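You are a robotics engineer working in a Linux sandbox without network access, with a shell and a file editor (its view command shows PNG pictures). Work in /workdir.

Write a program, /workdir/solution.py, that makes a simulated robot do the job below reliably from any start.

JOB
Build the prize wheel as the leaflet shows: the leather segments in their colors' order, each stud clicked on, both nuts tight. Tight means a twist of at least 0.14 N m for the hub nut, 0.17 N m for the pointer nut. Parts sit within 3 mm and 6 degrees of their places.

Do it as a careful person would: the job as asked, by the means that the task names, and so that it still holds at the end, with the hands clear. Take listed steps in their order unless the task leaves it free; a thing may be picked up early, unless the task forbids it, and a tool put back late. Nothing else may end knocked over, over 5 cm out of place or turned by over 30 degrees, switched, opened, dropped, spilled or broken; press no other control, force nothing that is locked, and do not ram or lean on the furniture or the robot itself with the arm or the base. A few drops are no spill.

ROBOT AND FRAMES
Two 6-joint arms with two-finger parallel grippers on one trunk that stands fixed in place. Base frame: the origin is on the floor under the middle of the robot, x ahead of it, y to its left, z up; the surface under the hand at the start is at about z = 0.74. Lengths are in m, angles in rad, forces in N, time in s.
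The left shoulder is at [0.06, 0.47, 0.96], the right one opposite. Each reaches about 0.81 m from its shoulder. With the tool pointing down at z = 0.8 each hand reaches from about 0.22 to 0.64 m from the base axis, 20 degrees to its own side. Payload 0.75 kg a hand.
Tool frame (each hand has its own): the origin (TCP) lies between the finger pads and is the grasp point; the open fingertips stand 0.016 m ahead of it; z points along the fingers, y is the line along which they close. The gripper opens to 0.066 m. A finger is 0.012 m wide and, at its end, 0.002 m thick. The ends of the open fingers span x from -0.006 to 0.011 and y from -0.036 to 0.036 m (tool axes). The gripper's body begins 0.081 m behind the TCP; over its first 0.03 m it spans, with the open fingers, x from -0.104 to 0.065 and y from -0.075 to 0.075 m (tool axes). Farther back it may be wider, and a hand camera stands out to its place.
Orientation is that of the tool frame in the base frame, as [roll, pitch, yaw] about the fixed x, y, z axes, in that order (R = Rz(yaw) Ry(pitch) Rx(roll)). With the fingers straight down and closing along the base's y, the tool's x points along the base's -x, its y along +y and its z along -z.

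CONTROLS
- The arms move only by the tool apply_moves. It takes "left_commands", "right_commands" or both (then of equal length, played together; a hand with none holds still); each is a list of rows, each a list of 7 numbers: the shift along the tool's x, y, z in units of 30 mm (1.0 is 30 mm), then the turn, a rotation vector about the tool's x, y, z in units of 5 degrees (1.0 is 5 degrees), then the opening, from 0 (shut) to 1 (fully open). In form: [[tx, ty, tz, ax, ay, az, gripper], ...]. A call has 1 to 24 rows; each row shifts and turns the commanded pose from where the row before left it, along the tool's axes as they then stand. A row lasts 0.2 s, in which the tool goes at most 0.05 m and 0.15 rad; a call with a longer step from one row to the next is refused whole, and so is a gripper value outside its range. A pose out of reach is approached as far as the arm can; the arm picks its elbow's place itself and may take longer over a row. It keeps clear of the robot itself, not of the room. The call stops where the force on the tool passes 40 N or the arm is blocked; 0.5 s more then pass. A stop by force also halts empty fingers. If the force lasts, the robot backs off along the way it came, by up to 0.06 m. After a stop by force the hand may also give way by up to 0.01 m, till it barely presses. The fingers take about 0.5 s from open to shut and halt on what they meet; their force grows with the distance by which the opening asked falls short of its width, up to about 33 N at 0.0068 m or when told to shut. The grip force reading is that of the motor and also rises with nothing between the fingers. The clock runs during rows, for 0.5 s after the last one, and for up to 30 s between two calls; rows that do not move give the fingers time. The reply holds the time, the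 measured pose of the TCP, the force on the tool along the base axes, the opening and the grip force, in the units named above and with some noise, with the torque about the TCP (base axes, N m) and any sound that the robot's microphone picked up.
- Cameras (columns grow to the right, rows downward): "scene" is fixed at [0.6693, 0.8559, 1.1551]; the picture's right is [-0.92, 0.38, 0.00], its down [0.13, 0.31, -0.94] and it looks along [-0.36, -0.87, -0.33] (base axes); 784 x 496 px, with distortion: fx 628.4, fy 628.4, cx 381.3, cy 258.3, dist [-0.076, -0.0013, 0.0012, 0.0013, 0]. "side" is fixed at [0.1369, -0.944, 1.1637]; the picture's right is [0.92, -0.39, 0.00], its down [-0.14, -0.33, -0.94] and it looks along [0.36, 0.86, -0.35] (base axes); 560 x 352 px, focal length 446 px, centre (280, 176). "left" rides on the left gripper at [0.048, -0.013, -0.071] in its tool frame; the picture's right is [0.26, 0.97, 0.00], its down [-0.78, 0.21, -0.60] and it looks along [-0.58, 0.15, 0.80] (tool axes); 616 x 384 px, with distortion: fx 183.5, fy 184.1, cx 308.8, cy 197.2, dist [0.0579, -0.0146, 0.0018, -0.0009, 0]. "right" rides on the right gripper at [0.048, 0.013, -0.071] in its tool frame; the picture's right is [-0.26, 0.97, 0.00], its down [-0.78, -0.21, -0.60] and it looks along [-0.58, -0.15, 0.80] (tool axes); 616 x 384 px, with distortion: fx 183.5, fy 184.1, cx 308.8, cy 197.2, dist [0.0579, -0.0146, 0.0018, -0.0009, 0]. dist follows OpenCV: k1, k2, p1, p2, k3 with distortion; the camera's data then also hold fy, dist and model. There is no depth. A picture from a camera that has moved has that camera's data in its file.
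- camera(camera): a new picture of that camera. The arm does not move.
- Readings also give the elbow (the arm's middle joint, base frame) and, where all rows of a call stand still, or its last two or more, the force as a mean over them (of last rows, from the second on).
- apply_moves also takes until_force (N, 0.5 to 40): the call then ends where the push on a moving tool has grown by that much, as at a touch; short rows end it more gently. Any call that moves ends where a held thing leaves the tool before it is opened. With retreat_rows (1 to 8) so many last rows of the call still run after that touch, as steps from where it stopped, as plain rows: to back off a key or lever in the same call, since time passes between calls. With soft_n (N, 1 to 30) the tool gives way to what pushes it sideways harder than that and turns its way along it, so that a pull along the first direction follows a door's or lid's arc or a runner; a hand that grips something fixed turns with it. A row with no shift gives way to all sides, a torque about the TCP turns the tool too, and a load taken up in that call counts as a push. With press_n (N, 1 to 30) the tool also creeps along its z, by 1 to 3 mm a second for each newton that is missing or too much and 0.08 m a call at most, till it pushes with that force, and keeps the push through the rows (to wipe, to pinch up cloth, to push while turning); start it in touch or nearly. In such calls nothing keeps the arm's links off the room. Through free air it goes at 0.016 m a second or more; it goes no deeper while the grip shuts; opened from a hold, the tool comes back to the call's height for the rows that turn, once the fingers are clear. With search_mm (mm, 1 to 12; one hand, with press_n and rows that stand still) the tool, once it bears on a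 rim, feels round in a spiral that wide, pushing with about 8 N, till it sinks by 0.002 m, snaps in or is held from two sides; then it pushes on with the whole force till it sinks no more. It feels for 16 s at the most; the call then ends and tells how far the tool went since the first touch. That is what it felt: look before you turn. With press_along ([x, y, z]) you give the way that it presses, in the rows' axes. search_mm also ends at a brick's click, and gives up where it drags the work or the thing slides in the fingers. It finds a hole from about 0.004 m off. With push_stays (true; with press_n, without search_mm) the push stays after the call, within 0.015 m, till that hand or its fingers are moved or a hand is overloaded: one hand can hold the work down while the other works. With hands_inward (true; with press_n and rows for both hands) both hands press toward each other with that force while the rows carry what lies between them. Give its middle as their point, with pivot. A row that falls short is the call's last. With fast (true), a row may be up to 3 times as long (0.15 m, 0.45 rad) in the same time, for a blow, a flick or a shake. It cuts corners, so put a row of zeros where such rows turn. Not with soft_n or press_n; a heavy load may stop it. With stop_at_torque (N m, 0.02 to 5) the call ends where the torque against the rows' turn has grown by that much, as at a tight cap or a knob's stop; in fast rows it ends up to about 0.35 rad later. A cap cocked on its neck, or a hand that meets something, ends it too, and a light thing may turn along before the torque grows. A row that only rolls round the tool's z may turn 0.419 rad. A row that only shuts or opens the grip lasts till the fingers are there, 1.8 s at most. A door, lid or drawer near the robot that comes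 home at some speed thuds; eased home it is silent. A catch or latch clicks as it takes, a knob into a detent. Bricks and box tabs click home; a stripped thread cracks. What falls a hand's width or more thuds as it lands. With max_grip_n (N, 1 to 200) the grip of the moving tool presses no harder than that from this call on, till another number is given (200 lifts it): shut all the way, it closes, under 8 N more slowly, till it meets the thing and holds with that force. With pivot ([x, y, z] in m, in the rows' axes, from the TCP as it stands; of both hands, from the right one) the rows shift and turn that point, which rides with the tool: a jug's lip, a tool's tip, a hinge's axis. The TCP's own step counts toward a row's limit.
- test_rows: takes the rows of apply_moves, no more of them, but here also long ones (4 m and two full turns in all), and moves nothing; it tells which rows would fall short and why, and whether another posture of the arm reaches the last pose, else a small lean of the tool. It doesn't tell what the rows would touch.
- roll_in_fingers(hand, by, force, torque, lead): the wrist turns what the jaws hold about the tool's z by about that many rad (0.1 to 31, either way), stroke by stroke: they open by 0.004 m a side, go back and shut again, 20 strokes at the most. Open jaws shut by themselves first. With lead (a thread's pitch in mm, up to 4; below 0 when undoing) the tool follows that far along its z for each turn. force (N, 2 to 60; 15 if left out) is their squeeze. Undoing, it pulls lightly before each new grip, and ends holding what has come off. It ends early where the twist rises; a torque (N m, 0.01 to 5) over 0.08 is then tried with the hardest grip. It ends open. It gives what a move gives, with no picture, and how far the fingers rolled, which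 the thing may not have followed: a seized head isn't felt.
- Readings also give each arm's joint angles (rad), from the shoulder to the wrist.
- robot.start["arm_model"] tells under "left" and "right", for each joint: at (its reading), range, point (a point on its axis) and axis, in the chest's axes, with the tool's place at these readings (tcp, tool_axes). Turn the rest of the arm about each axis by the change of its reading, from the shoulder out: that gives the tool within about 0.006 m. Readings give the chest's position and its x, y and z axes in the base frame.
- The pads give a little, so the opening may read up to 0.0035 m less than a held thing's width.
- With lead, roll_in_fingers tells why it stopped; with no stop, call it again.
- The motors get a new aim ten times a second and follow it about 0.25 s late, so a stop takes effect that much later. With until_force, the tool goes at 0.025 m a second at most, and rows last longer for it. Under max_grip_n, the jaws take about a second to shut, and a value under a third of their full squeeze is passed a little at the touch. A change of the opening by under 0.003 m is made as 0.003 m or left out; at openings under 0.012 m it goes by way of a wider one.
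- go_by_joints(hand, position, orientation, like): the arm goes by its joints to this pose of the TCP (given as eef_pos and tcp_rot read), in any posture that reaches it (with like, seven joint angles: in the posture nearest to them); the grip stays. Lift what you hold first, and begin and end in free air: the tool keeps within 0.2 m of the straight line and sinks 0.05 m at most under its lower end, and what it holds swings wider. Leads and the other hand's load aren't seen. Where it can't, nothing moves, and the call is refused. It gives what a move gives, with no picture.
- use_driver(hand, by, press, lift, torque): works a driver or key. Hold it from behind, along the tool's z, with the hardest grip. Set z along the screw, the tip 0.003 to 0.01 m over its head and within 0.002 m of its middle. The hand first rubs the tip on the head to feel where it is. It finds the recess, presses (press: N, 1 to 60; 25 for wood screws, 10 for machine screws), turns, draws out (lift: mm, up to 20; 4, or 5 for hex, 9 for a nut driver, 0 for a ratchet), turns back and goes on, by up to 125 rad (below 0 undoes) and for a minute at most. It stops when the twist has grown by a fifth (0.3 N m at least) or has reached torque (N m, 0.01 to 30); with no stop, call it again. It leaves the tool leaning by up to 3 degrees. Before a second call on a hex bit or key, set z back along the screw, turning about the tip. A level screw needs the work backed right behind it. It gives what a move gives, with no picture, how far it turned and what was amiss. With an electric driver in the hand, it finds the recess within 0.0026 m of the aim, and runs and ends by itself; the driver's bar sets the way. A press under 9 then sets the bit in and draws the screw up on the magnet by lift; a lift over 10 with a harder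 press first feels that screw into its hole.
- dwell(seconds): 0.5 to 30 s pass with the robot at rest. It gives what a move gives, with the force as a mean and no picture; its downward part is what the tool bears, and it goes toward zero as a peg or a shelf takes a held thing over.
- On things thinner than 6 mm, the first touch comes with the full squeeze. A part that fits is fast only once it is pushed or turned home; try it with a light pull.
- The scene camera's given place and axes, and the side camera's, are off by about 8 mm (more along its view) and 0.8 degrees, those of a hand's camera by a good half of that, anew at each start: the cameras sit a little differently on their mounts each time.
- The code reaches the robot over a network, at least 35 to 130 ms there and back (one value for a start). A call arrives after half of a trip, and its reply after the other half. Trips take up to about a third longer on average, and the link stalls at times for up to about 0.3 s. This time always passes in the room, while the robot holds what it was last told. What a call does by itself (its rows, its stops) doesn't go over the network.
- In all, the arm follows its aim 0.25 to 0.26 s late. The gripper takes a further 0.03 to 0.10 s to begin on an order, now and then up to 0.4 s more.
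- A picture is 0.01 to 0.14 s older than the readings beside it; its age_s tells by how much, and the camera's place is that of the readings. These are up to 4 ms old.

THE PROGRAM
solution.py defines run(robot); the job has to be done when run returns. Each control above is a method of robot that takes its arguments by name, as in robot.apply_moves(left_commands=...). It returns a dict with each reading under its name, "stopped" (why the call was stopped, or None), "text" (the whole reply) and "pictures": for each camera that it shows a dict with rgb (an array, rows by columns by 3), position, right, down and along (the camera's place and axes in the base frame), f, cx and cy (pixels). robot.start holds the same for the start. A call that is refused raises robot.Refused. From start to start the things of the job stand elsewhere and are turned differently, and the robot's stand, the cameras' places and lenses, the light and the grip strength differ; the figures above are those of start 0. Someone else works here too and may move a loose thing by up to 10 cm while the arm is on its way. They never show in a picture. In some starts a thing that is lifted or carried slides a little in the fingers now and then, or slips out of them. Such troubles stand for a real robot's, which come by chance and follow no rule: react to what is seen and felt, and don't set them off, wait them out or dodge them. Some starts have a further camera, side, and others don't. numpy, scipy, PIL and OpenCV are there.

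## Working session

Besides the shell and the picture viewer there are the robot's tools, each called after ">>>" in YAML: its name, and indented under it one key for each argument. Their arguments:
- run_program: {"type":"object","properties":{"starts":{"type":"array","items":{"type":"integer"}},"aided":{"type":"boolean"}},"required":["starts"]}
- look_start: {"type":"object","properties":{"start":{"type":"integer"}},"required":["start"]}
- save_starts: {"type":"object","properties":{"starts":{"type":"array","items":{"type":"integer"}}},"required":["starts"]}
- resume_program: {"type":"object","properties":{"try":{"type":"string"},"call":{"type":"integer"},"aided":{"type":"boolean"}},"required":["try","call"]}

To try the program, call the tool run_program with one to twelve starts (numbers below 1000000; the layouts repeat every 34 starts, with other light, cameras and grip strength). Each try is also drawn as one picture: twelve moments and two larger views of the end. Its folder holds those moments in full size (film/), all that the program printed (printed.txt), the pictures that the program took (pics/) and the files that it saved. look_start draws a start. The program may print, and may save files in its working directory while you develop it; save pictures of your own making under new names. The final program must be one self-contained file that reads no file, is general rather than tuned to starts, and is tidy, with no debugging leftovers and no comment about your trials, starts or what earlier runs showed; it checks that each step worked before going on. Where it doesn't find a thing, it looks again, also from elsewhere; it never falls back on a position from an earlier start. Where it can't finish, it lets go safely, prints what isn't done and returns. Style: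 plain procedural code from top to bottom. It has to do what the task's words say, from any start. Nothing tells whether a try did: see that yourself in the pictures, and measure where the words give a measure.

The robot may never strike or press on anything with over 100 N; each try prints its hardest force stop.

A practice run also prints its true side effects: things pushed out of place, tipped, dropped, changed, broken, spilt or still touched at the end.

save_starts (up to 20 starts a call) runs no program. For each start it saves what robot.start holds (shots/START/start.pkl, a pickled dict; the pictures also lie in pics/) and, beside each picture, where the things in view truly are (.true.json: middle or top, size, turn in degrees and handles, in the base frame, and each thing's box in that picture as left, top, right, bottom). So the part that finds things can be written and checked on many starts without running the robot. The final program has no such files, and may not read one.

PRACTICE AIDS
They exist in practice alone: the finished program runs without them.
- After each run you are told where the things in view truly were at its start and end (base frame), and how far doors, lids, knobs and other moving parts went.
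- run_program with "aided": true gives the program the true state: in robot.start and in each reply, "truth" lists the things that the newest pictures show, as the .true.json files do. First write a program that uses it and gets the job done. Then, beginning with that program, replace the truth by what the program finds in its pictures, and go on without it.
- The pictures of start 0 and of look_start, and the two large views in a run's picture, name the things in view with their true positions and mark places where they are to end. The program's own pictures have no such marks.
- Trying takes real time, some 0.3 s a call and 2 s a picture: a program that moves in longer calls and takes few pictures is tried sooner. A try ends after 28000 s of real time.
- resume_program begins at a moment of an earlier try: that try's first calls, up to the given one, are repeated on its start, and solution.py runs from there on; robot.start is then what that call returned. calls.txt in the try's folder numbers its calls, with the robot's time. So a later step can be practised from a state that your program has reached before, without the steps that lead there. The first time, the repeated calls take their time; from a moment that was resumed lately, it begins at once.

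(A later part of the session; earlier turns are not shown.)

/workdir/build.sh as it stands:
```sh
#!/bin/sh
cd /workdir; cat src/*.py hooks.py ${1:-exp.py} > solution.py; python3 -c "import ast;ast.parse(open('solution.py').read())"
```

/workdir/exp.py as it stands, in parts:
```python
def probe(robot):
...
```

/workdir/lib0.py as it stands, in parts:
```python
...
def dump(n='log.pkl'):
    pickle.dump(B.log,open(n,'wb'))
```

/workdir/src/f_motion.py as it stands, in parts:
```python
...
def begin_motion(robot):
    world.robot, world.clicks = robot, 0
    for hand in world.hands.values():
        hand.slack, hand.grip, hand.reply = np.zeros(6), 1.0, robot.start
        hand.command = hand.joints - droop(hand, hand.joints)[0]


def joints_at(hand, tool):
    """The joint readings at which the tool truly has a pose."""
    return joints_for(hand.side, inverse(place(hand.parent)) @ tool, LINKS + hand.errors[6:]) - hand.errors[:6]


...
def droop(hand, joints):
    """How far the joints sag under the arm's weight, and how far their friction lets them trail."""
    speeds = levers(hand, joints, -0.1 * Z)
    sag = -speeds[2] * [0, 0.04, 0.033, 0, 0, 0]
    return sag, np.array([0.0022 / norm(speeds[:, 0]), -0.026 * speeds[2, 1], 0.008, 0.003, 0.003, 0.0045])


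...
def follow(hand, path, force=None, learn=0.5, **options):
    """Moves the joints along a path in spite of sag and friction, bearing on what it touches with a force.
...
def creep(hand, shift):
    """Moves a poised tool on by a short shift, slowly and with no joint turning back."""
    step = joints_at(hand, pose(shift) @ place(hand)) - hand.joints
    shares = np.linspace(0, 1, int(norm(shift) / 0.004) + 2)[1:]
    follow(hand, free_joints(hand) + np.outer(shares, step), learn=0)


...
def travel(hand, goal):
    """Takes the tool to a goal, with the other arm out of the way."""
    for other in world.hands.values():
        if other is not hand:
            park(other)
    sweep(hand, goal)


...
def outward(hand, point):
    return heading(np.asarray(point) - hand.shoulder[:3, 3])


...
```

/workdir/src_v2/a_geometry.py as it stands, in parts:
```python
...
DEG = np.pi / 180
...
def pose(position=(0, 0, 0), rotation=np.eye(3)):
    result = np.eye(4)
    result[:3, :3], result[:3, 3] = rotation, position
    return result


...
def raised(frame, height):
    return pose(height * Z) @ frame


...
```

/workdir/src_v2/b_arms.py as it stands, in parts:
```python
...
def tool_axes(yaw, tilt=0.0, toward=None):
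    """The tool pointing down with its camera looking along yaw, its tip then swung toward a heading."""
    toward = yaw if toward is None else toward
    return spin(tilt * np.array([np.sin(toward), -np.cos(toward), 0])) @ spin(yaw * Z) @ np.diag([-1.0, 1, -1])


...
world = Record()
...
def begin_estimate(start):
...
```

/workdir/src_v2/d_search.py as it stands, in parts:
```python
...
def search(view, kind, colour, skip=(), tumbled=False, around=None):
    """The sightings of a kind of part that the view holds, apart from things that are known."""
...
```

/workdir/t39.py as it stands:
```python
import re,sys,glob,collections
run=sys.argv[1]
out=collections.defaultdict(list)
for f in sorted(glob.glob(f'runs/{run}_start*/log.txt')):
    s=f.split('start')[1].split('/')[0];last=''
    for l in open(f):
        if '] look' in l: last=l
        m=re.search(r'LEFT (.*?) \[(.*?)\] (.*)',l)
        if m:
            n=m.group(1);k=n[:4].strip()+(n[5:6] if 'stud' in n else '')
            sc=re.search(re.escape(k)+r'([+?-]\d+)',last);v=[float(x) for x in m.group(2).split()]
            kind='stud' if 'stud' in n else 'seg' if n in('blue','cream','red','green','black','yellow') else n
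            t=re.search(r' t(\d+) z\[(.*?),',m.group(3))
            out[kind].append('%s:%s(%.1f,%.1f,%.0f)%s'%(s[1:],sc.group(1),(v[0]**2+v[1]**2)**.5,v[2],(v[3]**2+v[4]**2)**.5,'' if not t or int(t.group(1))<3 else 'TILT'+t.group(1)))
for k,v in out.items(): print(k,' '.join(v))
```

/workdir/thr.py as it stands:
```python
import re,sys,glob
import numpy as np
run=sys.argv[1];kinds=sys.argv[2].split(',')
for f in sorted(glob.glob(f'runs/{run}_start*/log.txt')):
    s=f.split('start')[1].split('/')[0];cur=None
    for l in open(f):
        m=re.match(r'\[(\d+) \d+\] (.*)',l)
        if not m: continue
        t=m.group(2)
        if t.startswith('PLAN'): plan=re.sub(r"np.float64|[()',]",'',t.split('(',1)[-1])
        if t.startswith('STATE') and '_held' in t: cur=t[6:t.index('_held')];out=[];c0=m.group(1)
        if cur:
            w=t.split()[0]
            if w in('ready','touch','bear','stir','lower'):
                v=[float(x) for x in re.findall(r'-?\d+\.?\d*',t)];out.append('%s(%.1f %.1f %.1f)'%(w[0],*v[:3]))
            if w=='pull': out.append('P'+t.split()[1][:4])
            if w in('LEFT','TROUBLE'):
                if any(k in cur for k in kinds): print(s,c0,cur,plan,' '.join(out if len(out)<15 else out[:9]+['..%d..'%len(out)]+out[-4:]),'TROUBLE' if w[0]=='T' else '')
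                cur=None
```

```bash
cd /workdir; python3 thr.py 029 stud segment 2>&1 | cut -c1-260 | head -70; python3 t39.py 029 | cut -c1-250
```

```text
251 224 stud 1 right 0 0 0.98 r(2.1 0.9 12.9) t(1.8 2.2 7.7) r(-0.2 -0.8 12.9) t(0.5 0.0 7.5) r(-1.2 -0.1 13.2) t(-0.4 0.7 7.5) r(-0.8 -2.1 13.0) t(0.2 -1.2 7.7) r(-1.6 -0.5 12.8) ..26.. r(1.0 1.1 12.5) t(1.0 0.1 5.3) b(1.8 0.8 1.1) l(-0.5 -1.3 1.7) 
251 392 stud 2 right 15 0 2.54 r(0.0 0.5 12.8) t(-1.0 1.4 5.0) b(-1.7 1.6 -1.1) l(-2.5 1.2 -0.9) 
253 178 stud 1 left 10 0 1.95 r(0.0 -0.0 12.7) t(-0.2 -0.5 2.5) b(-0.1 -0.6 -0.5) l(0.1 -0.5 -1.2) 
253 216 stud 2 left 15 0 3.0 r(-0.4 -1.6 16.8) t(-0.8 -2.6 6.1) r(0.4 -0.1 13.1) t(-0.1 -2.2 5.2) b(0.2 -4.1 5.5) r(1.6 -0.9 12.5) t(1.3 -1.1 3.5) b(0.7 -1.0 -0.8) l(-0.0 1.4 -1.2) 
254 178 stud 1 right 10 0 1.97 r(0.4 -0.4 12.8) t(0.4 0.2 4.7) b(0.6 0.1 0.0) l(0.6 0.1 -0.2) 
254 228 stud 2 left 5 0 2.08 r(0.7 -0.4 17.5) t(-0.1 -1.7 5.7) r(1.1 -1.4 17.7) t(-0.3 -2.4 6.1) r(-0.5 0.4 11.1) t(-0.9 0.5 6.4) r(0.3 -0.2 14.6) t(0.9 -1.3 5.1) b(1.0 -1.5 -1.0) l(0.8 0.7 -1.5) 
257 166 stud 1 right 20 0 2.71 r(0.4 0.4 13.2) t(0.9 0.5 5.2) b(0.6 1.3 -0.6) l(0.7 0.4 0.3) 
257 224 stud 2 left 10 0 1.95 r(0.1 -0.2 16.7) t(0.4 -1.6 4.6) b(0.5 -1.5 -1.0) l(0.6 -1.5 -1.7) 
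269 168 stud 1 left 10 0 2.13 r(-0.3 0.1 12.0) t(-0.7 -0.8 4.6) b(-0.8 -0.4 -0.2) l(-0.8 0.2 -0.4) 
269 218 stud 2 left 5 0 2.31 r(0.2 -0.2 12.5) t(-0.2 -0.8 3.9) b(-0.6 -0.8 -0.7) l(-0.7 -0.8 -0.7) 
post 47:+90(0.5,-1.5,0) 56:+88(0.3,-0.9,0) 64:+87(0.5,-1.8,0)
arrow 47:+86(0.3,1.9,1)TILT5 64:+87(0.6,1.1,1)TILT5
pointer nut 47:+94(0.7,-0.5,0) 64:+86(1.2,-0.6,0)
bush 51:+79(0.7,0.1,1) 53:+79(0.2,-0.6,2) 54:+79(0.3,-0.1,1) 57:+69(0.4,-0.3,1) 69:+93(0.1,-0.5,0)
disc 51:+90(0.7,0.5,0) 53:+83(0.5,0.7,0) 54:+81(0.5,0.8,0) 57:+83(0.4,0.6,0) 69:+84(0.7,0.4,0)
seg 51:+95(1.7,0.1,0) 51:+94(0.5,0.3,1) 53:+95(0.9,-0.5,1) 53:+96(1.1,-0.0,1) 54:+81(1.4,0.9,1) 54:+96(0.9,0.6,1) 57:+79(1.8,0.8,1) 57:+95(0.6,-0.1,1) 69:+94(0.3,0.2,1) 69:+97(0.6,0.2,1)
stud 51:+82(0.5,0.4,0) 51:+100(0.7,-0.0,0) 53:+97(0.3,-0.4,0) 53:+93(0.8,-0.2,0) 54:+96(1.0,-0.2,0) 54:+91(0.6,-0.3,0) 57:+98(1.0,0.1,0) 57:+99(0.7,-0.8,0) 69:+99(0.4,0.3,0) 69:+97(0.4,-0.3,0)
cover 51:+98(0.7,-1.3,0) 53:+80(0.1,1.2,1) 54:+73(0.9,-0.5,0) 57:+75(0.3,1.1,1) 69:+69(0.5,0.5,1)
```

```bash
cd /workdir; python3 - <<'E'
import pickle,re
P=pickle.load(open('runs/029_start256/probe.pkl','rb'))
print(len(P)); print(P[0]); print(P[20]); print(P[-1])
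E
grep -v "look\|poise" runs/029_start247/log.txt | cut -c1-220 | head -120
```

```text
168
('left', 0.82, 0.1, 0, 0, 0, 'left hand would fall short: row 1, 2 (row 1: joint 2 at its end (1 is at the shoulder); short by 0.033 m and 0.0 rad; no clear posture reaches the last pose from here)')
('left', 0.82, -0.4, 0, 0, 0, "left hand would fall short: row 2 (row 2: the arm would meet the robot's body; short by 0.116 m and 0.0 rad; no clear posture reaches the last pose from here)")
('right', 0.9, -0.4, 90, 30, 60, "right hand would fall short: row 2 (row 2: the arm would meet the robot's body; short by 0.128 m and 0.0 rad; no clear posture reaches the last pose from here)")
[34 56] spots pointer nut [0.65 0.46 0.44 0.39 0.37 0.28 0.28 0.24]
[34 56] spots stud [0.76 0.7  0.67 0.61 0.49 0.45 0.3  0.25]
[34 56] STATE survey call 34
[34 56] DRAG right 0 [-0.02  0.    0.  ]
[42 97] grasp plinth [-0.3  0.9 -1.3 -0.   0.1  0. ]
[44 99] dragged [-0.019 -0.     0.   ] [14.6  5.7 -3.5]
[50 105] plinth [ 0.388 -0.166  0.752] -0.21067231194502709 plinth [0.409, -0.16, 0.8] y-90 t0 z0.752; disc [0.511, 0.237, 0.769] y162 t0 z0.752
[50 105] PLAN post ('right', 0, 0, np.float64(0.04))
[57 113] grasp post [ 2.1  0.4  0.2 -0.2  0.2  0.2]
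[60 115] held 0.0209 [ 2.6 -0.6  0.3 -0.8 -0.2 -1. ]
[60 115] STATE post_held call 60
[72 131] ready [-0.6 -0.2 80.1 -0.1  0.3 -0.1]
[73 132] touch [ 0.2  0.6 67.7  0.  -0.1 -0. ]
[74 136] stir [ 0.4 -0.5 62.8 -0.6 -0.1 -0.2] [-10.4  -7.3  -1.2]
[75 136] bear [ 0.4 -0.7 55.9 -0.3 -0.4 -0.1]
[76 138] lower [ 0.9  0.1  2.4  0.1 -0.7  0.1] [1.7 0.8 6.1]
[77 142] stir [ 0.5  0.2  0.1  0.  -0.2 -0.2] [-10.3  -8.5   3.5]
[78 142] check [ 0.6  0.4 -0.7  0.  -0.9 -0.2]
[82 145] LEFT post [ 0.4  0.3 -1.5 -0.2 -0.3  0. ] T:[-6.  7.  2.] y-89 t0 z[0.772, 0.832]
[82 145] STATE post call 82
[82 145] PLAN arrow None
[87 153] stroke [-0.4 -0.1 -1.3  0.1  0.3  0.6] [ 0.5 -1.9 -1.7  0.2  0.2  0.3]
[94 165] located arrow [ 0.475 -0.05   0.757] lean 0 T:[-6.  6.  0.] y-70 t0 z[0.752, 0.762]
[94 165] PLAN arrow ('right', 10, 0, np.float64(1.17))
[102 178] grasp arrow [ 0.9  0.2 -0.7 -0.2 -0.3  0.1]
[105 180] held 0.0228 [-1.   0.1 -0.4 -0.1 -0.7 -0. ]
[105 180] STATE arrow_held call 105
[114 190] ready [-0.1 -0.2 20.2  0.2  0.1  0. ]
[115 192] touch [-0.2  0.3  6.5  0.4 -0.1  0.1]
[116 195] stir [-1.3 -1.4  4.7 -0.3  0.4 -0.7] [10.1  8.7 -3. ]
[117 196] bear [-1.2 -1.9  0.6 -0.1  0.2 -0.6]
[118 197] lower [-1.  -1.3  1.4 -0.1  0.2 -0.3] [-3.4 -2.4 -5.1]
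[119 197] check [ 0.1  0.2  1.5 -0.2  0.1 -0.2]
[123 200] LEFT arrow [0.2 0.2 1.9 0.8 0.7 0. ] T:[-5.  6. -2.] y-90 t5 z[0.828, 0.844]
[123 200] STATE arrow call 123
[133 225] match pointer nut 1.74 lean 0 [ 0.   2.  -0.3]
[133 225]   track True 0.92
[133 225]   track True 0.93
[133 225]   track True 0.86
[133 225] located pointer nut [0.522 0.05  0.76 ] lean 0 T:far
[133 225] PLAN pointer nut None
[133 225] RELAY pointer nut left 15 2.2083472175678454 [0.31  0.01  0.752]
[142 240] grasp pointer nut [-0.4  0.6 -0.7  0.3 -0.1 -0.1]
[145 242] held 0.0228 [-0.1  0.   1.4  0.   0.2  0.4]
[149 248] put down [ 0.7 -0.2 -0.7  0.  -0.1 -0. ]
[153 252] PLAN pointer nut ('right', 0, 0, np.float64(0.0))
[162 269] grasp pointer nut [ 1.2 -0.7 -0.6  0.   0.   0.3]
[165 271] held 0.0224 [ 0.   1.1 -0.5 -0.5 -0.3  0.2]
[165 271] STATE pointer nut_held call 165
[172 282] ready [ 0.5 -0.2 12.5  0.1 -0.9  0.1]
[173 284] touch [-1.   0.5  5.8  0.  -0.6  0.2]
[176 295] pull 0.08529163654891203 [ -7.4  -5.1 -11.5]
[176 295] STATE pointer nut_on call 176
[183 310] regrip [124.9   0.   94.8] [-1.6 -0.3  1.5  0.1 -0.  -0.2] 0.0228 11.4 0.11
[185 323] stroke False 0.83 0.09396900699220018 0.11 [ 5.   1.  -6.3] 0.0228
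[194 340] regrip [124.7   0.1  93.6] [-2.4 -0.  -0.  -0.1 -0.5 -0.5] 0.0228 11.4 0.09
[196 353] stroke False 0.83 0.09273585499931138 0.19 [14.5  8.7 -1.4] 0.0228
[204 369] regrip [124.6   0.1  92.5] [-0.8  0.1  1.6  0.1 -0.  -0.1] 0.0228 11.1 0.13
[206 381] stroke False 0.83 0.09165043942938302 0.09 [ 7.8  4.5 -4.9] 0.0228
[215 399] regrip [124.6   0.1  91.8] [-3.3  0.1  1.6  0.  -0.3 -0. ] 0.0228 11.1 0.12
[217 409] stroke False 0.83 0.09101779021923044 0.12 [ 8.   3.7 -5.2] 0.0228
[226 427] regrip [124.5   0.1  90.8] [ 0.4 -0.2  0.  -0.1  0.1  0.4] 0.0228 11.7 0.14
[228 437] stroke False 0.82 0.08999442614213833 0.2 [15.3  9.3 -2.4] 0.0228
[237 455] regrip [124.5   0.   89.9] [-1.5 -0.1  2.7 -0.1 -0.4 -0.2] 0.0232 11.3 0.16
[239 471] stroke False 0.83 0.0896 0.21 [-4.3 -5.1  1.1] 0.0224
[248 485] regrip [124.6  -0.   90.5] [ 0.2  0.9  2.6 -0.1  0.1 -0.3] 0.0228 33.2 0.13
[258 493] tighten [0.   0.24 0.22 0.24 0.18 0.14 0.12 0.08 0.05 0.05 0.04] 0.2928397144920857 0.0224
[266 500] regrip [124.6  -0.   90.4] [-0.5  0.3 -2.5 -0.  -0.2  0.1] 0.0224 33.0 0.07
[272 505] tighten [0.   0.1  0.15 0.2  0.26 0.28 0.34] 0.16226734834685597 0.0224
[276 508] LEFT pointer nut [ 0.7 -0.2 -0.5 -0.1 -0.2 -0. ] T:far
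[276 508] STATE pointer nut call 276
[276 508] DONE
[276 508] END 58 pics 780 s real
```

```bash
cd /workdir; python3 - <<'E'
import pickle,re
P=pickle.load(open('runs/029_start256/probe.pkl','rb'))
from collections import defaultdict
T=defaultdict(list)
for n,z,y,yaw,tilt,tow,t in P:
    m=re.search(r'row 2: ([^;]*); short by ([\d.]+)',t)
    if m: s='%s%.3f'%('B' if 'body' in m.group(1) else 'j',0.08+float(m.group(2)))
    else: s='(1)' if 'row 1' in t else 'ok'
    T[(n,z,yaw,tilt,tow)].append(s)
print('y',0.1, 0, -0.1, -0.2, -0.3, -0.4)
for k,v in T.items(): print(k,v)
E
grep -v "poise" runs/029_start251/log.txt | cut -c1-200 | sed -n '/PLAN stud 1/,/STATE stud 2 /p' | grep -v "^.*look" | head -150
```

```text
y 0.1 0 -0.1 -0.2 -0.3 -0.4
('left', 0.82, 0, 0, 0) ['(1)', 'B0.195', 'B0.195', 'B0.195', 'B0.195', 'B0.196']
('left', 0.82, 90, 0, 0) ['(1)', 'B0.228', 'B0.228', 'B0.226', 'B0.226', 'B0.225']
('left', 0.82, 180, 0, 0) ['(1)', '(1)', '(1)', '(1)', '(1)', '(1)']
('left', 0.82, -90, 0, 0) ['(1)', 'B0.228', 'B0.228', 'B0.226', 'B0.226', 'B0.225']
('right', 0.76, 0, 0, 0) ['(1)', 'B0.231', 'B0.234', 'B0.235', 'B0.235', 'B0.236']
('right', 0.76, 90, 0, 0) ['(1)', 'B0.250', 'B0.250', 'B0.250', 'B0.250', 'B0.251']
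('right', 0.76, 180, 0, 0) ['(1)', 'B0.203', 'B0.203', 'B0.203', 'B0.203', 'B0.273']
('right', 0.76, -90, 0, 0) ['(1)', 'B0.249', 'B0.250', 'B0.251', 'B0.250', 'B0.250']
('right', 0.76, 0, 30, 0) ['B0.270', 'B0.272', 'B0.272', 'B0.272', 'B0.273', '(1)']
('right', 0.76, 0, 30, 60) ['B0.257', 'B0.258', 'B0.262', 'B0.260', 'B0.259', 'B0.260']
('right', 0.76, 180, 30, 60) ['B0.314', 'B0.314', 'j0.317', '(1)', '(1)', '(1)']
('right', 0.76, 90, 30, 60) ['B0.271', 'B0.272', 'j0.281', 'j0.314', '(1)', '(1)']
('right', 0.82, 0, 0, 0) ['(1)', 'B0.189', 'B0.190', 'B0.190', 'B0.190', 'B0.195']
('right', 0.82, 90, 0, 0) ['(1)', 'B0.222', 'B0.224', 'B0.224', 'B0.224', 'B0.225']
('right', 0.82, 180, 0, 0) ['(1)', 'B0.189', 'B0.189', 'B0.189', 'B0.189', 'B0.230']
('right', 0.82, -90, 0, 0) ['(1)', 'B0.224', 'B0.224', 'B0.224', 'B0.225', 'B0.225']
('right', 0.82, 0, 30, 0) ['B0.202', 'B0.203', 'B0.203', 'B0.205', 'B0.205', 'B0.242']
('right', 0.82, 0, 30, 60) ['B0.210', 'B0.211', 'B0.211', 'j0.223', 'B0.212', 'B0.245']
('right', 0.82, 180, 30, 60) ['B0.211', 'B0.212', 'B0.212', '(1)', '(1)', '(1)']
('right', 0.82, 90, 30, 60) ['B0.239', 'B0.243', 'B0.243', 'B0.243', 'B0.244', 'B0.260']
('right', 0.9, 0, 0, 0) ['(1)', 'ok', 'ok', 'ok', 'ok', 'B0.172']
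('right', 0.9, 90, 0, 0) ['(1)', 'ok', 'ok', 'ok', 'ok', 'B0.189']
('right', 0.9, 180, 0, 0) ['(1)', 'ok', 'ok', 'ok', 'ok', 'B0.165']
('right', 0.9, -90, 0, 0) ['(1)', 'j0.091', 'ok', 'ok', 'ok', 'B0.184']
('right', 0.9, 0, 30, 0) ['ok', 'ok', 'ok', 'ok', 'B0.097', 'B0.190']
('right', 0.9, 0, 30, 60) ['ok', 'ok', 'ok', 'ok', 'ok', 'B0.181']
('right', 0.9, 180, 30, 60) ['ok', 'ok', 'ok', 'ok', '(1)', '(1)']
('right', 0.9, 90, 30, 60) ['ok', 'ok', 'ok', 'ok', 'ok', 'B0.208']
[211 354] PLAN stud 1 ('right', 0, 0, np.float64(0.98))
[221 378] grasp stud 1 [1.5 1.8 0.2 0.  0.3 0.2]
[224 380] held 0.0141 [ 0.3  2.2  0.6  0.7 -0.   0.8]
[224 380] STATE stud 1_held call 224
[237 397] ready [ 2.1  0.9 12.9  0.1  0.1 -0.2]
[238 398] touch [ 1.8  2.2  7.7  0.2 -0.1 -0.3]
[250 412] ready [-0.2 -0.8 12.9 -0.3 -0.1 -0.1]
[251 414] touch [ 0.5  0.   7.5 -0.1 -0.3 -0.1]
[260 423] ready [-1.2 -0.1 13.2 -0.1  0.   0.1]
[261 425] touch [-0.4  0.7  7.5  0.2 -0.3 -0. ]
[273 438] ready [-0.8 -2.1 13.  -0.1  0.1  0.2]
[274 440] touch [ 0.2 -1.2  7.7  0.1 -0.2  0.1]
[283 449] ready [-1.6 -0.5 12.8  0.3  0.1 -0.2]
[284 451] touch [-1.1  0.9  8.   0.4 -0.2 -0.3]
[290 456] ready [-1.2 -0.6 13.  -0.2  0.1  0.2]
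[291 458] touch [-0.6  0.6  8.   0.2 -0.4  0.2]
[302 470] ready [-1.5 -0.9 11.9 -0.1  0.3  0.2]
[303 472] touch [-0.1  1.   8.   0.2 -0.3  0. ]
[312 481] ready [-1.  -0.2 11.9 -0.1  0.2 -0.3]
[313 483] touch [ 0.3  0.6  8.2  0.2 -0.3 -0.3]
[325 496] ready [-1.9 -0.6 14.  -0.2 -0.2  0.1]
[326 498] touch [-1.1  0.4  8.6  0.1 -0.5  0.1]
[338 512] ready [-2.  -1.8  9.6 -0.3  0.3  0.1]
[339 513] touch [-1.  -1.   8.7 -0.1 -0.   0.1]
[351 526] ready [-1.3 -0.4 11.3 -0.3  0.2 -0.2]
[352 527] touch [-0.9  0.1  9.2 -0.2  0.3 -0.2]
[364 541] ready [ 1.   1.1 12.5  0.2  0.  -0. ]
[365 542] touch [ 1.   0.1  5.3  0.3  0.1 -0.1]
[366 543] bear [ 1.8  0.8  1.1  0.3 -0.  -0.1]
[367 544] lower [-0.5 -1.3  1.7 -0.2  0.1 -0.1] [13.6  9.6 -0.5]
[368 544] check [-0.1 -0.6  2.1 -0.5  0.3 -0.2]
[372 548] LEFT stud 1 [ 0.4  0.3  0.4 -0.1  0.1 -0. ] T:far
[372 548] STATE stud 1 call 372
[380 571] match stud 2 1.00 lean 0 [-1. -2.  0.]
[380 571]   track True 0.87
[380 571]   track True 0.95
[380 571]   track True 0.87
[380 571] located stud 2 [0.37  0.047 0.76 ] lean 0 T:far
[380 571] PLAN stud 2 ('right', 15, 0, np.float64(2.54))
[389 599] grasp stud 2 [ 1.   0.5  0.4  0.   0.5 -0.2]
[392 601] held 0.014 [ 1.1  1.1  0.4  0.6 -0.5  0.2]
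[392 601] STATE stud 2_held call 392
[405 620] ready [ 0.   0.5 12.8  0.1  0.   0.1]
[406 621] touch [-1.   1.4  5.   0.   0.1  0. ]
[407 622] bear [-1.7  1.6 -1.1  0.1  0.   0.1]
[408 623] lower [-2.5  1.2 -0.9 -0.2 -0.1  0.6] [ 8.6  7.7 -3.2]
[409 623] check [-2.6  1.2 -0.6 -0.5 -0.2  0.4]
[413 626] LEFT stud 2 [-0.   0.7 -0.  -0.1 -0.1 -0. ] T:far
[413 626] STATE stud 2 call 413
```

```bash
cd /workdir; cut -c1-200 runs/029_start251/log.txt | sed -n '/STATE stud 1_held/,/STATE stud 1 /p' | head -120
```

```text
[224 380] STATE stud 1_held call 224
[226 384] look stud1+90 plin+84 disc+77 blue+85 crea+96
[227 386] poise [-1.2 -0.6 -1.9]
[228 387] poise [-0.6  1.4  0.7]
[229 388] poise [ 1.5 -1.1  1.4]
[230 388] look stud1+88 plin+81 disc+79 blue+89 crea+95
[231 390] poise [-0.3  1.5 -0.8]
[232 391] poise [-0.4  1.1 -0.8]
[233 393] poise [ 1.3 -0.9  0.6]
[234 393] look stud1+90 plin+83 disc+78 blue+91 crea+92
[235 394] poise [-1.9 -0.5 -1.7]
[236 396] poise [-0.3 -0.7  1.3]
[237 397] poise [2.1 0.9 0.2]
[237 397] ready [ 2.1  0.9 12.9  0.1  0.1 -0.2]
[238 398] touch [ 1.8  2.2  7.7  0.2 -0.1 -0.3]
[240 401] poise [-0.5 -0.6 -1.5]
[241 402] poise [-0.   0.5  1.2]
[242 403] poise [ 0.6 -1.1 -0.5]
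[243 403] look stud1+85 plin+84 disc+71 blue+83 crea+89
[244 405] poise [-0.7  1.1  1.7]
[245 406] poise [-0.4 -1.6 -1.3]
[246 408] poise [-1.1  0.6  0.2]
[247 408] look stud1+90 plin+84 disc+77 blue+89 crea+94
[248 410] poise [1.  0.5 1.4]
[249 411] poise [-0.6  1.5 -1. ]
[250 412] poise [-0.2 -0.8  0.2]
[250 412] ready [-0.2 -0.8 12.9 -0.3 -0.1 -0.1]
[251 414] touch [ 0.5  0.   7.5 -0.1 -0.3 -0.1]
[253 416] poise [ 1.3 -1.6  0. ]
[254 417] poise [-0.2 -0.8 -2.3]
[255 419] poise [-0.4  0.5 -1.5]
[256 419] look stud1+86 plin+83 disc+83 blue+94 crea+95
[257 420] poise [1.3 0.1 2.3]
[258 422] poise [-0.6 -0.2 -0.2]
[259 423] poise [-0.2 -0.2  0.6]
[260 423] look stud1+89 plin+83 disc+82 blue+94 crea+95
[260 423] ready [-1.2 -0.1 13.2 -0.1  0.   0.1]
[261 425] touch [-0.4  0.7  7.5  0.2 -0.3 -0. ]
[263 427] poise [0.1 2.2 1.4]
[264 428] poise [-0.5 -1.1 -0.7]
[265 430] poise [ 0.9 -0.5 -0.3]
[266 430] look stud1+89 plin+82 disc+81 blue+93 crea+95
[267 431] poise [-1.9  0.7 -0.1]
[268 433] poise [-0.5 -2.5  0.7]
[269 434] poise [ 1.5  1.4 -1.4]
[270 434] look stud1+82 plin+81 disc+82 blue+94 crea+93
[271 436] poise [-0.3  1.9  0.6]
[272 437] poise [ 1.   0.  -0.3]
[273 438] poise [-0.3 -1.4  0.3]
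[273 438] ready [-0.8 -2.1 13.  -0.1  0.1  0.2]
[274 440] touch [ 0.2 -1.2  7.7  0.1 -0.2  0.1]
[276 442] poise [ 0.3  0.2 -1.2]
[277 442] look stud1+84 plin+83 disc+81 blue+94 crea+94
[278 444] poise [ 1.5 -1.1  1.3]
[279 445] poise [-0.4 -0.4 -0.1]
[280 445] look stud1+91 plin+83 disc+83 blue+96 crea+94
[281 447] poise [0.4 0.7 0.3]
[282 448] poise [-1.1  0.4  0.1]
[283 449] poise [-0.6 -0.   0.1]
[283 449] ready [-1.6 -0.5 12.8  0.3  0.1 -0.2]
[284 451] touch [-1.1  0.9  8.   0.4 -0.2 -0.3]
[286 453] poise [ 0.3  0.4 -1.2]
[287 454] poise [0.1 0.2 0.3]
[288 454] look stud1+90 plin+83 disc+83 blue+95 crea+95
[289 456] poise [-0.  -0.   0.6]
[290 456] look stud1+85 plin+82 disc+83 blue+94 crea+95
[290 456] ready [-1.2 -0.6 13.  -0.2  0.1  0.2]
[291 458] touch [-0.6  0.6  8.   0.2 -0.4  0.2]
[293 460] poise [-2.   0.3 -0.3]
[294 462] poise [ 1.  -0.6  0.1]
[295 463] poise [1.1 0.7 0.2]
[296 463] look stud1+89 plin+83 disc+55 blue+57 crea+56
[297 465] poise [-0.5 -0.8  0.6]
[298 466] poise [-2.1  0.2 -3. ]
[299 467] poise [-0.7 -0.8  3.2]
[300 467] look stud1+93 plin+84 disc+65 blue+91 crea+96
[301 469] poise [2.1 0.7 0.1]
[302 470] poise [-0.2 -0.1 -0.8]
[302 470] ready [-1.5 -0.9 11.9 -0.1  0.3  0.2]
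[303 472] touch [-0.1  1.   8.   0.2 -0.3  0. ]
[305 474] poise [ 0.1  0.9 -1.9]
[306 475] poise [ 0.5  0.5 -0.8]
[307 477] poise [ 1.2 -0.4  0.8]
[308 477] look stud1+87 plin+83 disc+58 blue+62 crea+58
[309 478] poise [-0.7 -0.6  1. ]
[310 480] poise [-1.2  0.1  1.2]
[311 481] poise [ 0.2  0.3 -0.8]
[312 481] look stud1+82 plin+81 disc+56 blue+60 crea+57
[312 481] ready [-1.  -0.2 11.9 -0.1  0.2 -0.3]
[313 483] touch [ 0.3  0.6  8.2  0.2 -0.3 -0.3]
[315 485] poise [-0.5  0.3 -1.3]
[316 486] poise [ 1.  -0.9  1.2]
[317 488] poise [-0.   2.  -0.1]
[318 488] look stud1+80 plin+82 disc+84 blue+96 crea+96
[319 489] poise [ 0.5 -1.3 -0.8]
[320 491] poise [ 0.1 -1.6 -0.4]
[321 492] poise [-1.2 -0.   0.2]
[322 492] look stud1+85 plin+83 disc+82 blue+96 crea+95
[323 494] poise [ 0.7  1.7 -0.7]
[324 495] poise [ 1.2 -0.5 -0.1]
[325 496] poise [-0.7  0.2  1.3]
[325 496] ready [-1.9 -0.6 14.  -0.2 -0.2  0.1]
[326 498] touch [-1.1  0.4  8.6  0.1 -0.5  0.1]
[328 500] poise [-0.9 -0.2 -0.2]
[329 501] poise [ 0.4 -0.1  1.6]
[330 503] poise [ 0.8 -0.6 -1.6]
[331 503] look stud1+86 plin+81 disc+84 blue+95 crea+96
[332 505] poise [-0.1  1.6  0.4]
[333 506] poise [ 1.2 -1.2  1.8]
[334 507] poise [-2.6  1.5 -0.6]
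[335 507] look stud1+88 plin+82 disc+83 blue+96 crea+92
[336 509] poise [ 0.8  0.2 -0. ]
[337 510] poise [ 0.2 -1.7  0.3]
[338 512] poise [-0.9 -0.7 -3.1]
[338 512] ready [-2.  -1.8  9.6 -0.3  0.3  0.1]
[339 513] touch [-1.  -1.   8.7 -0.1 -0.   0.1]
[341 515] poise [-1.6  2.6 -0. ]
[342 516] poise [ 0.4 -1.1  0. ]
[343 518] poise [ 2.4 -0.4  1.7]
[344 518] look stud1+77 plin+78 disc+82 blue+91 crea+94
```

```bash
cd /workdir; for s in 251 253 254 257 269 247 264 256; do echo == $s; grep "poise" runs/029_start$s/log.txt | sed 's/.*poise//' | tr -d '[]' | python3 -c "
import sys,numpy as np
a=np.array([[float(x) for x in l.split()] for l in sys.stdin]);h=np.hypot(a[:,0],a[:,1]);print(len(a),'median',np.median(h).round(2),'p90',np.percentile(h,90).round(2),'z',np.median(abs(a[:,2])))"; done; grep -c . runs/029_start269/log.txt; grep -v "look\|poise" runs/029_start269/log.txt | cut -c1-160 | head -90
```

```text
== 251
154 median 1.27 p90 2.42 z 0.8
== 253
86 median 1.4 p90 2.78 z 0.9
== 254
74 median 1.43 p90 2.6 z 1.0
== 257
53 median 1.2 p90 2.72 z 0.9
== 269
54 median 0.9 p90 1.88 z 0.45
== 247
51 median 1.25 p90 2.06 z 0.7
== 264
58 median 1.3 p90 2.42 z 0.9
== 256
6 median 1.47 p90 2.57 z 1.0
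236
[34 58] spots pointer nut [0.72 0.41 0.35 0.33 0.29 0.28 0.27 0.24]
[34 58] spots stud [0.68 0.61 0.58 0.57 0.51 0.46 0.29 0.29]
[34 58] STATE survey call 34
[34 58] PLAN bush ('left', 20, 0, np.float64(2.6))
[40 96] grasp bush [ 1.8 -0.3  0.4 -0.2  0.2 -0.2]
[43 99] held 0.0367 [ 2.2 -1.4  0.9  0.4  1.2 -0.3]
[43 99] STATE bush_held call 43
[49 107] ready [ 0.1 -0.  69.6 -0.2 -0.1  0.1]
[50 108] touch [-0.5 -0.8 56.9 -0.1 -0.2  0.1]
[51 109] bear [-0.5 -0.8 51.5 -0.3 -0.2  0.1]
[52 111] lower [-0.6 -0.2 -0.2  0.1 -0.  -0.2] [ 1.9 -2.5  5.1]
[53 111] check [-0.7  0.5 -0.2  0.2 -0.  -0. ]
[57 115] LEFT bush [-0.1 -0.  -0.5 -0.3 -0.4  0. ] T:[-6.  4.  1.] y-109 t0 z[0.772, 0.788]
[57 115] STATE bush call 57
[57 115] PLAN disc ('left', 20, 0, np.float64(1.59))
[64 126] grasp disc [-0.4 -0.7  0.4 -0.2  0.1  0.3]
[67 128] held 0.0255 [ 0.1 -0.   0.8 -0.4 -0.7 -0. ]
[67 128] STATE disc_held call 67
[73 136] ready [ 0.6 -0.2 56.  -0.4 -0.1  0.3]
[74 138] touch [-0.4 -0.3 40.2 -0.3 -0.2  0.3]
[75 139] bear [-0.4 -0.4 34.7 -0.2 -0.1  0.3]
[76 141] lower [-1.1  0.1  0.5  0.3  0.  -0.2] [-10.5  13.8   2.9]
[77 141] check [-0.9  0.4  0.4 -0.  -0.1 -0.1]
[81 144] LEFT disc [-0.7 -0.2  0.4 -0.1 -0.3 -0. ] T:[-6.  4. -0.] y-24 t0 z[0.788, 0.822]
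[81 144] STATE disc call 81
[81 144] PLAN blue ('right', 0, 0, np.float64(1.35))
[89 160] grasp blue [-0.2  0.3  0.6 -0.   0.1 -0.1]
[92 162] held 0.0546 [-0.1  0.2  0.6  0.7  0.3 -0. ]
[92 162] STATE blue_held call 92
[104 180] ready [-0.   0.3 27.   0.3  0.   0.1]
[105 181] touch [-0.5  0.7 18.1  0.4 -0.1  0.1]
[106 182] bear [-0.9  0.9 13.1  0.3  0.   0.2]
[107 183] lower [-2.2  1.5  0.5 -0.2  0.1  0.3] [2.  1.9 5.7]
[108 183] check [-0.4  0.4  0.3 -0.1 -0.   2.2]
[112 186] LEFT blue [-0.3 -0.1  0.2  0.2  0.5 -0. ] T:[-6.  3.  0.] y-114 t0 z[0.796, 0.81]
[112 186] STATE blue call 112
[112 186] PLAN cream ('right', 0, 0, np.float64(2.05))
[120 199] grasp cream [ 0.5  0.2  0.3  0.  -0.1  0.2]
[123 202] held 0.0546 [-0.   0.1  0.4 -1.9 -0.6  0.3]
[123 202] STATE cream_held call 123
[129 214] ready [-0.   0.2 26.9  0.  -0.2 -0.1]
[130 216] touch [ 0.5  1.7 20.2  0.2 -0.4 -0.1]
[140 227] ready [ 0.4 -0.9 26.7 -0.2 -0.   0. ]
[141 228] touch [ 1.  -0.1 17.8 -0.1 -0.  -0.1]
[142 229] bear [ 1.   0.5 14.5 -0.  -0.  -0.3]
[143 230] lower [ 1.1  0.4  0.2  0.1 -0.2 -0.1] [3.  4.5 4.3]
[144 230] check [ 0.9 -0.5  0.7 -1.3 -0.2  0.8]
[148 234] LEFT cream [-0.6  0.1  0.2 -1.  -0.5  0. ] T:[-6.  3.  0.] y-176 t0 z[0.796, 0.81]
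[148 234] STATE cream call 148
[156 258] match stud 1 0.94 lean 0 [ 0. -2.  0.]
[156 258]   track True 0.96
[156 258]   track True 0.97
[156 258]   track True 0.87
[156 258] located stud 1 [0.42  0.101 0.76 ] lean 0 T:far
[156 258] PLAN stud 1 ('left', 10, 0, np.float64(2.13))
[165 281] grasp stud 1 [-0.5 -1.1  1.   0.3  0.1 -0.2]
[168 283] held 0.014 [ 0.2  0.8  1.2  0.1 -0.4  0.8]
[168 283] STATE stud 1_held call 168
[174 291] ready [-0.3  0.1 12.   0.   0.1 -0.1]
[175 292] touch [-0.7 -0.8  4.6 -0.   0.  -0.2]
[176 293] bear [-0.8 -0.4 -0.2  0.1  0.1 -0.2]
[177 294] lower [-0.8  0.2 -0.4  0.2  0.2 -0.1] [ 0.1 -2.5  5.9]
[178 294] check [ 0.1 -0.6 -0.1  0.4  0.5 -0.1]
[182 298] LEFT stud 1 [-0.1 -0.4  0.3 -0.  -0.  -0. ] T:far
[182 298] STATE stud 1 call 182
[189 316] match stud 2 1.00 lean 0 [ 0. -2.  0.]
[189 316]   track True 0.99
[189 316]   track True 0.99
[189 316]   track True 0.93
[189 316] located stud 2 [0.371 0.148 0.76 ] lean 0 T:far
[189 316] PLAN stud 2 ('left', 5, -90, np.float64(3.6))
[189 316] wheel -89.99999999999999
[196 346] stroke [ 1.   1.6  1.  -0.3  0.1 -0.2] [ 0.2 -1.7  0.7 -0.2  0.4  0.2]
[199 348] dial error -1.6803397132990436 disc [0.469, -0.01, 0.805] y-72 t0 z0.788
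[199 348] wheel -45.95175709216458
[204 356] stroke [ 1.1  1.5  1.4 -0.4  0.2  0.1] [ 1.6 -2.6  1.  -0.3  0.2  0.5]
[207 358] dial error -1.1002376889038983 disc [0.469, -0.01, 0.805] y-116 t0 z0.788
[207 358] wheel -2.379114078274761
[207 358] PLAN stud 2 ('left', 5, 0, np.float64(2.31))
[215 381] grasp stud 2 [-0.4  0.3  0.2  0.1  0.1 -0.4]
[218 383] held 0.014 [-0.2 -0.   0.3 -0.  -0.3 -0.6]
[218 383] STATE stud 2_held call 218
[230 399] ready [ 0.2 -0.2 12.5 -0.1 -0.   0.3]
[231 401] touch [-0.2 -0.8  3.9  0.2  0.   0.1]
[232 402] bear [-0.6 -0.8 -0.7  0.2  0.   0.1]
[233 402] lower [-0.7 -0.8 -0.7  0.2  0.   0.1] [0.6 0.5 4.2]
[234 402] check [ 0.1 -0.4 -0.5 -0.1 -0.2 -0. ]
[238 407] LEFT stud 2 [ 0.2  0.3 -0.3 -0.1 -0.2  0. ] T:far
[238 407] STATE stud 2 call 238
[238 407] PLAN cover ('left', 20, 0, np.float64(1.65))
```

```bash
cd /workdir; cat > t41.py <<'E'
import pickle,sys,numpy as np
np.set_printoptions(precision=1,suppress=True,linewidth=220)
Dr=pickle.load(open('runs/029_start251/drives.pkl','rb'))
for c,n,ft,held,(cmd,j0),path,j1,slack in Dr:
    if 226<c<262:
        print(c,len(path),'aim-j',(path[-1]-j1)*1e3,'last step',(path[-1]-path[-2])*1e3 if len(path)>1 else '', 'moved',(j1-j0)*1e3)
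print(j1)
E
python3 t41.py
```

```text
227 5 aim-j [  3.2  -1.7 -18.6   4.2  12.7  12.5] last step [12.5 34.5 24.1  9.  -9.  13.5] moved [  4.1  33.7  39.   -3.  -68.8 -12.3]
228 3 aim-j [ 1.4 -7.2  0.9  3.3 -4.7 -3.6] last step [12.5 34.5 24.1  9.  -9.   4.5] moved [  1.9   5.5 -19.5   0.9  17.4  16.1]
229 3 aim-j [  8.   -8.6   6.1   1.7 -10.   11.6] last step [12.5 34.5 24.1  9.  -9.  13.5] moved [ -6.6   1.5  -5.2   1.6   5.3 -15.2]
231 4 aim-j [  0.7 -11.4   3.5   5.3  -4.1   1.4] last step [12.5 34.5 24.1  9.  -9.  13.5] moved [ 8.   5.9 -2.5 -5.5 -1.2 13. ]
232 3 aim-j [  2.3 -10.1   1.1   2.2  -2.9   3.9] last step [12.5 34.5 24.1  9.  -9.  13.5] moved [-1.6 -1.3  2.4  3.  -1.3 -2.4]
233 3 aim-j [ 7.1 -7.2  0.5  2.4 -3.2  6.6] last step [12.5 34.5 24.1  9.  -9.  13.5] moved [-4.8 -2.9  0.5 -0.2  0.3 -2.8]
235 4 aim-j [  3.   -3.7 -14.4   2.7   5.2   7.9] last step [12.4 34.5 24.1  9.  -9.  13.5] moved [ 4.1 -1.5 11.5 -1.9 -6.2  0.9]
236 3 aim-j [ 4.4 -4.3 -2.5  4.5 -6.1  4.2] last step [12.4 34.5 24.1  9.  -9.  13.5] moved [ -1.4   0.7 -11.8  -1.8  11.3   3.7]
237 3 aim-j [  6.1 -15.   13.7   0.2  -9.7   3.1] last step [12.4 34.5 24.1  9.  -3.  13.5] moved [ -1.7  10.6 -16.3   4.2   3.6   1.1]
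238 3 aim-j [ 1.8 -1.7  2.1  3.2 -9.1  1.6] last step [-0.   4.1  3.1  0.  -7.1 -0. ] moved [  2.3   6.5   5.9  -0.1 -15.3   2.8]
239 2 aim-j [  2.3 -33.6 -23.6   4.5  -1.2   5. ] last step [ 0.  -4.2 -3.5 -0.   7.7  0. ] moved [  1.8 -10.1  -0.4  -1.6  19.5  -0.4]
240 4 aim-j [  3.5 -11.   -0.1   5.4  -5.9   4. ] last step [12.4 34.5 24.1  9.  -9.  13.5] moved [-1.6 -0.5  8.4 -3.4 -7.9 -3.4]
241 3 aim-j [ 4.3 -2.3 -6.4  0.5  2.8  2.8] last step [12.4 34.5 24.1  9.  -3.  13.5] moved [-0.7 -8.7  6.3  4.8 -8.8  1.2]
242 3 aim-j [ 5.5 -7.3 -3.3  5.7 -0.4  4.7] last step [12.4 34.5 24.1  9.  -9.  13.5] moved [-1.2  5.  -3.1 -5.1  3.2 -1.9]
244 4 aim-j [ 1.5 -4.8 -0.   3.4 -5.9  4.5] last step [12.4 34.6 24.1  9.  -9.  13.5] moved [ 3.3  0.8 -9.   2.5 10.4  0.4]
245 3 aim-j [ 5.8 -7.1 -6.4  4.2 -1.3  1.5] last step [12.4 34.6 24.1  9.  -3.  13.5] moved [-4.3  2.3  6.4 -0.8 -4.6  3. ]
246 3 aim-j [ 3.8 -4.9 -5.4 -1.8 -1.2  6.1] last step [12.4 34.6 24.1  9.  -9.  13.5] moved [ 2.  -2.2 -1.   5.9 -0.1 -4.7]
248 4 aim-j [ 3.4 -6.7  2.6  6.  -3.8  5.2] last step [12.4 34.6 24.1  9.  -9.  13.5] moved [ -1.1   5.  -13.8  -6.5   8.   -0.4]
249 3 aim-j [  3.5 -10.9   1.8  -3.5  -3.4   6.8] last step [12.4 34.6 24.1  3.  -9.  13.5] moved [-0.2  4.2  0.8  9.5 -0.4 -1.7]
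250 3 aim-j [ 3.3 -5.8 -3.5  7.7 -3.8  0.6] last step [12.4 34.6 24.1  9.  -9.  13.5] moved [  0.3  -5.1   5.2 -11.2   0.4   6.2]
251 3 aim-j [ 3.5 -2.   2.3  3.3 -6.8  3.2] last step [-0.   4.1  3.1 -0.  -7.2  0. ] moved [  0.6   6.9   5.8  -0.4 -17.7   1.4]
252 2 aim-j [  3.7 -39.7  -9.5   2.5  -5.    5. ] last step [ 0.  -4.3 -3.5  0.   7.9 -0. ] moved [  0.5  -4.1 -14.6   0.5  23.7  -0.5]
253 4 aim-j [ 6.8 -9.7  3.1  6.  -7.1  9.6] last step [12.4 34.6 24.1  9.  -9.  13.5] moved [-3.8 -1.3  6.7  1.5 -4.8 -9. ]
254 3 aim-j [  6.8  -5.7 -12.4  -1.2   9.6   6. ] last step [12.4 34.6 24.1  3.  -3.   4.5] moved [  0.1  -3.9  15.5   7.2 -16.7   3.6]
255 3 aim-j [  1.1 -12.1   2.3   7.6  -5.3   1.4] last step [12.4 34.6 24.1  9.  -9.  13.5] moved [  5.7   6.3 -14.7  -8.8  14.8   4.6]
257 4 aim-j [ 5.6 -6.2  4.6  2.9 -7.   3.4] last step [12.4 34.6 24.1  9.  -9.  13.5] moved [-5.2 -4.9 -3.7  4.4  1.3 -0. ]
258 3 aim-j [ 4.2 -6.1 -4.5  1.8 -1.9  4.2] last step [12.4 34.6 24.1  9.  -3.  13.5] moved [ 1.4 -0.1  9.1  1.1 -5.1 -0.7]
259 3 aim-j [ 3.8 -6.3 -1.3  3.9 -4.9  5.4] last step [12.4 34.6 24.1  9.  -9.  13.5] moved [ 0.3  0.2 -3.2 -2.1  3.  -1.2]
261 3 aim-j [ 3.9 -1.6  1.   2.2 -7.   1.9] last step [-0.   4.2  3.2  0.  -7.4 -0. ] moved [ -0.1   6.2   8.1   1.  -20.8   1.8]
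[0.9 0.9 0.9 0.3 0.7 2.6]
```

```bash
cd /workdir; cp exp.py exp_029.py; cat > exp.py <<'E'
def experiment(robot):
    begin_estimate(robot.start); begin_motion(robot)
    out = []
    for name, point, tilt in (('right', (0.45, -0.1, 0.9), 0), ('left', (0.47, 0.0, 0.9), 15)):
        hand = world.hands[name]
        goal = pose(point, tool_axes(outward(hand, point), tilt * DEG))
        travel(hand, goal)
        joints = joints_at(hand, goal)
        ways = np.where(joints_at(hand, raised(goal, -0.01)) - joints < -1e-3, -1, 1)
        step = ways * droop(hand, joints)[1] * [1, 0.5, 1, 1, 1, 1]
        for variant, shares in (('now', [1, 1, 0]), ('still', [1, 1, 0, 0, 0]), ('ramp', [1, 1, 0.99, 0.6, 0.3, 0.1, 0]), ('long', [2, 2, 1.99, 1.5, 1, 0.6, 0.3, 0.1, 0]),
                                ('far', [3, 3, 0])):
            for k in range(8):
                follow(hand, [joints - s * step for s in shares], learn=0)
                r = hand.reply
                a = (r[name + '_eef_pos'], r[name + '_tcp_rot'], r[name + '_joint angles'])
                r = robot.dwell(seconds=0.5)
                b = (r[name + '_eef_pos'], r[name + '_tcp_rot'], r[name + '_joint angles'])
                if k % 2:
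                    creep(hand, -0.009 * Z); r = hand.reply
                    c = (r[name + '_eef_pos'], r[name + '_tcp_rot'], r[name + '_joint angles'])
                else: c = None
                out.append((name, variant, a, b, c))
    pickle.dump(out, open('out.pkl', 'wb'))
E
./build.sh exp.py
```

```text
(no output)
```

>>> run_program:
  starts: [251,253]

```text
start 251: the program ran to its end; ended at 307 s after 204 calls; force stops 0; side effects: none; picture: runs/030_start251/film.png
truly, at the start (base frame, m): wheel plinth middle [0.478, -0.11, 0.8], turned -90.0 degrees; nylon bush middle [0.402, 0.115, 0.76], turned -90.0 degrees; wheel disc middle [0.591, 0.243, 0.769], turned -1.0 degrees; red leather segment middle [0.574, -0.295, 0.759], turned 0.0 degrees; cream leather segment middle [0.357, -0.388, 0.759], turned 1.0 degrees; blue leather segment middle [0.481, -0.295, 0.759], turned 0.0 degrees; yellow leather segment middle [0.574, -0.467, 0.759], turned -79.0 degrees; black leather segment middle [0.473, -0.478, 0.759], turned 168.0 degrees; green leather segment middle [0.345, -0.29, 0.759], turned -88.0 degrees; hub cover middle [0.48, 0.048, 0.761], turned -90.0 degrees; pointer post middle [0.408, 0.048, 0.782], turned -90.0 degrees; pointer arrow middle [0.545, 0.073, 0.757], turned -159.0 degrees; dome stud middle [0.338, 0.233, 0.759], turned -101.0 degrees; dome stud middle [0.351, 0.192, 0.759], turned -87.0 degrees; dome stud middle [0.321, -0.096, 0.759], turned 71.0 degrees; dome stud middle [0.316, 0.044, 0.759], turned 149.0 degrees
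truly, at the end (base frame, m): wheel plinth middle [0.478, -0.11, 0.8], turned -90.0 degrees; nylon bush middle [0.402, 0.115, 0.76], turned -90.0 degrees; wheel disc middle [0.591, 0.243, 0.769], turned -1.0 degrees; red leather segment middle [0.574, -0.295, 0.759], turned 0.0 degrees; cream leather segment middle [0.357, -0.388, 0.759], turned 1.0 degrees; blue leather segment middle [0.481, -0.295, 0.759], turned 0.0 degrees; yellow leather segment middle [0.574, -0.467, 0.759], turned -79.0 degrees; black leather segment middle [0.473, -0.478, 0.759], turned 168.0 degrees; green leather segment middle [0.345, -0.29, 0.759], turned -88.0 degrees; hub cover middle [0.48, 0.048, 0.761], turned -90.0 degrees; pointer post middle [0.408, 0.048, 0.782], turned -90.0 degrees; pointer arrow middle [0.545, 0.073, 0.757], turned -159.0 degrees; dome stud middle [0.338, 0.233, 0.759], turned -101.0 degrees; dome stud middle [0.351, 0.192, 0.759], turned -87.0 degrees; dome stud middle [0.321, -0.096, 0.759], turned 71.0 degrees; dome stud middle [0.316, 0.044, 0.759], turned 149.0 degrees
calls 204 pics 0 real 157

start 253: the program ran to its end; ended at 300 s after 204 calls; force stops 0; side effects: none; picture: runs/030_start253/film.png
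truly, at the start (base frame, m): wheel plinth middle [0.478, -0.06, 0.8], turned -90.0 degrees; nylon bush middle [0.414, 0.168, 0.76], turned -3.0 degrees; wheel disc middle [0.604, 0.293, 0.769], turned 71.0 degrees; red leather segment middle [0.598, -0.265, 0.759], turned -170.0 degrees; cream leather segment middle [0.357, -0.377, 0.759], turned -145.0 degrees; blue leather segment middle [0.504, -0.248, 0.759], turned -169.0 degrees; yellow leather segment middle [0.632, -0.43, 0.759], turned -67.0 degrees; black leather segment middle [0.477, -0.392, 0.759], turned -149.0 degrees; green leather segment middle [0.414, -0.262, 0.759], turned 6.0 degrees; hub cover middle [0.48, 0.098, 0.761], turned -90.0 degrees; pointer post middle [0.546, 0.094, 0.782], turned 2.0 degrees; pointer arrow middle [0.59, 0.087, 0.757], turned 169.0 degrees; dome stud middle [0.332, 0.352, 0.759], turned 139.0 degrees; dome stud middle [0.32, 0.294, 0.759], turned -67.0 degrees; dome stud middle [0.35, 0.233, 0.759], turned -90.0 degrees; dome stud middle [0.35, 0.187, 0.759], turned -90.0 degrees
truly, at the end (base frame, m): wheel plinth middle [0.478, -0.06, 0.8], turned -90.0 degrees; nylon bush middle [0.414, 0.168, 0.76], turned -3.0 degrees; wheel disc middle [0.604, 0.293, 0.769], turned 71.0 degrees; red leather segment middle [0.598, -0.265, 0.759], turned -170.0 degrees; cream leather segment middle [0.357, -0.377, 0.759], turned -145.0 degrees; blue leather segment middle [0.504, -0.248, 0.759], turned -169.0 degrees; yellow leather segment middle [0.632, -0.43, 0.759], turned -67.0 degrees; black leather segment middle [0.477, -0.392, 0.759], turned -149.0 degrees; green leather segment middle [0.414, -0.262, 0.759], turned 6.0 degrees; hub cover middle [0.48, 0.098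, 0.761], turned -90.0 degrees; pointer post middle [0.546, 0.094, 0.782], turned 2.0 degrees; pointer arrow middle [0.59, 0.087, 0.757], turned 169.0 degrees; dome stud middle [0.332, 0.352, 0.759], turned 139.0 degrees; dome stud middle [0.32, 0.294, 0.759], turned -67.0 degrees; dome stud middle [0.35, 0.233, 0.759], turned -90.0 degrees; dome stud middle [0.35, 0.187, 0.759], turned -90.0 degrees
calls 204 pics 0 real 157
```

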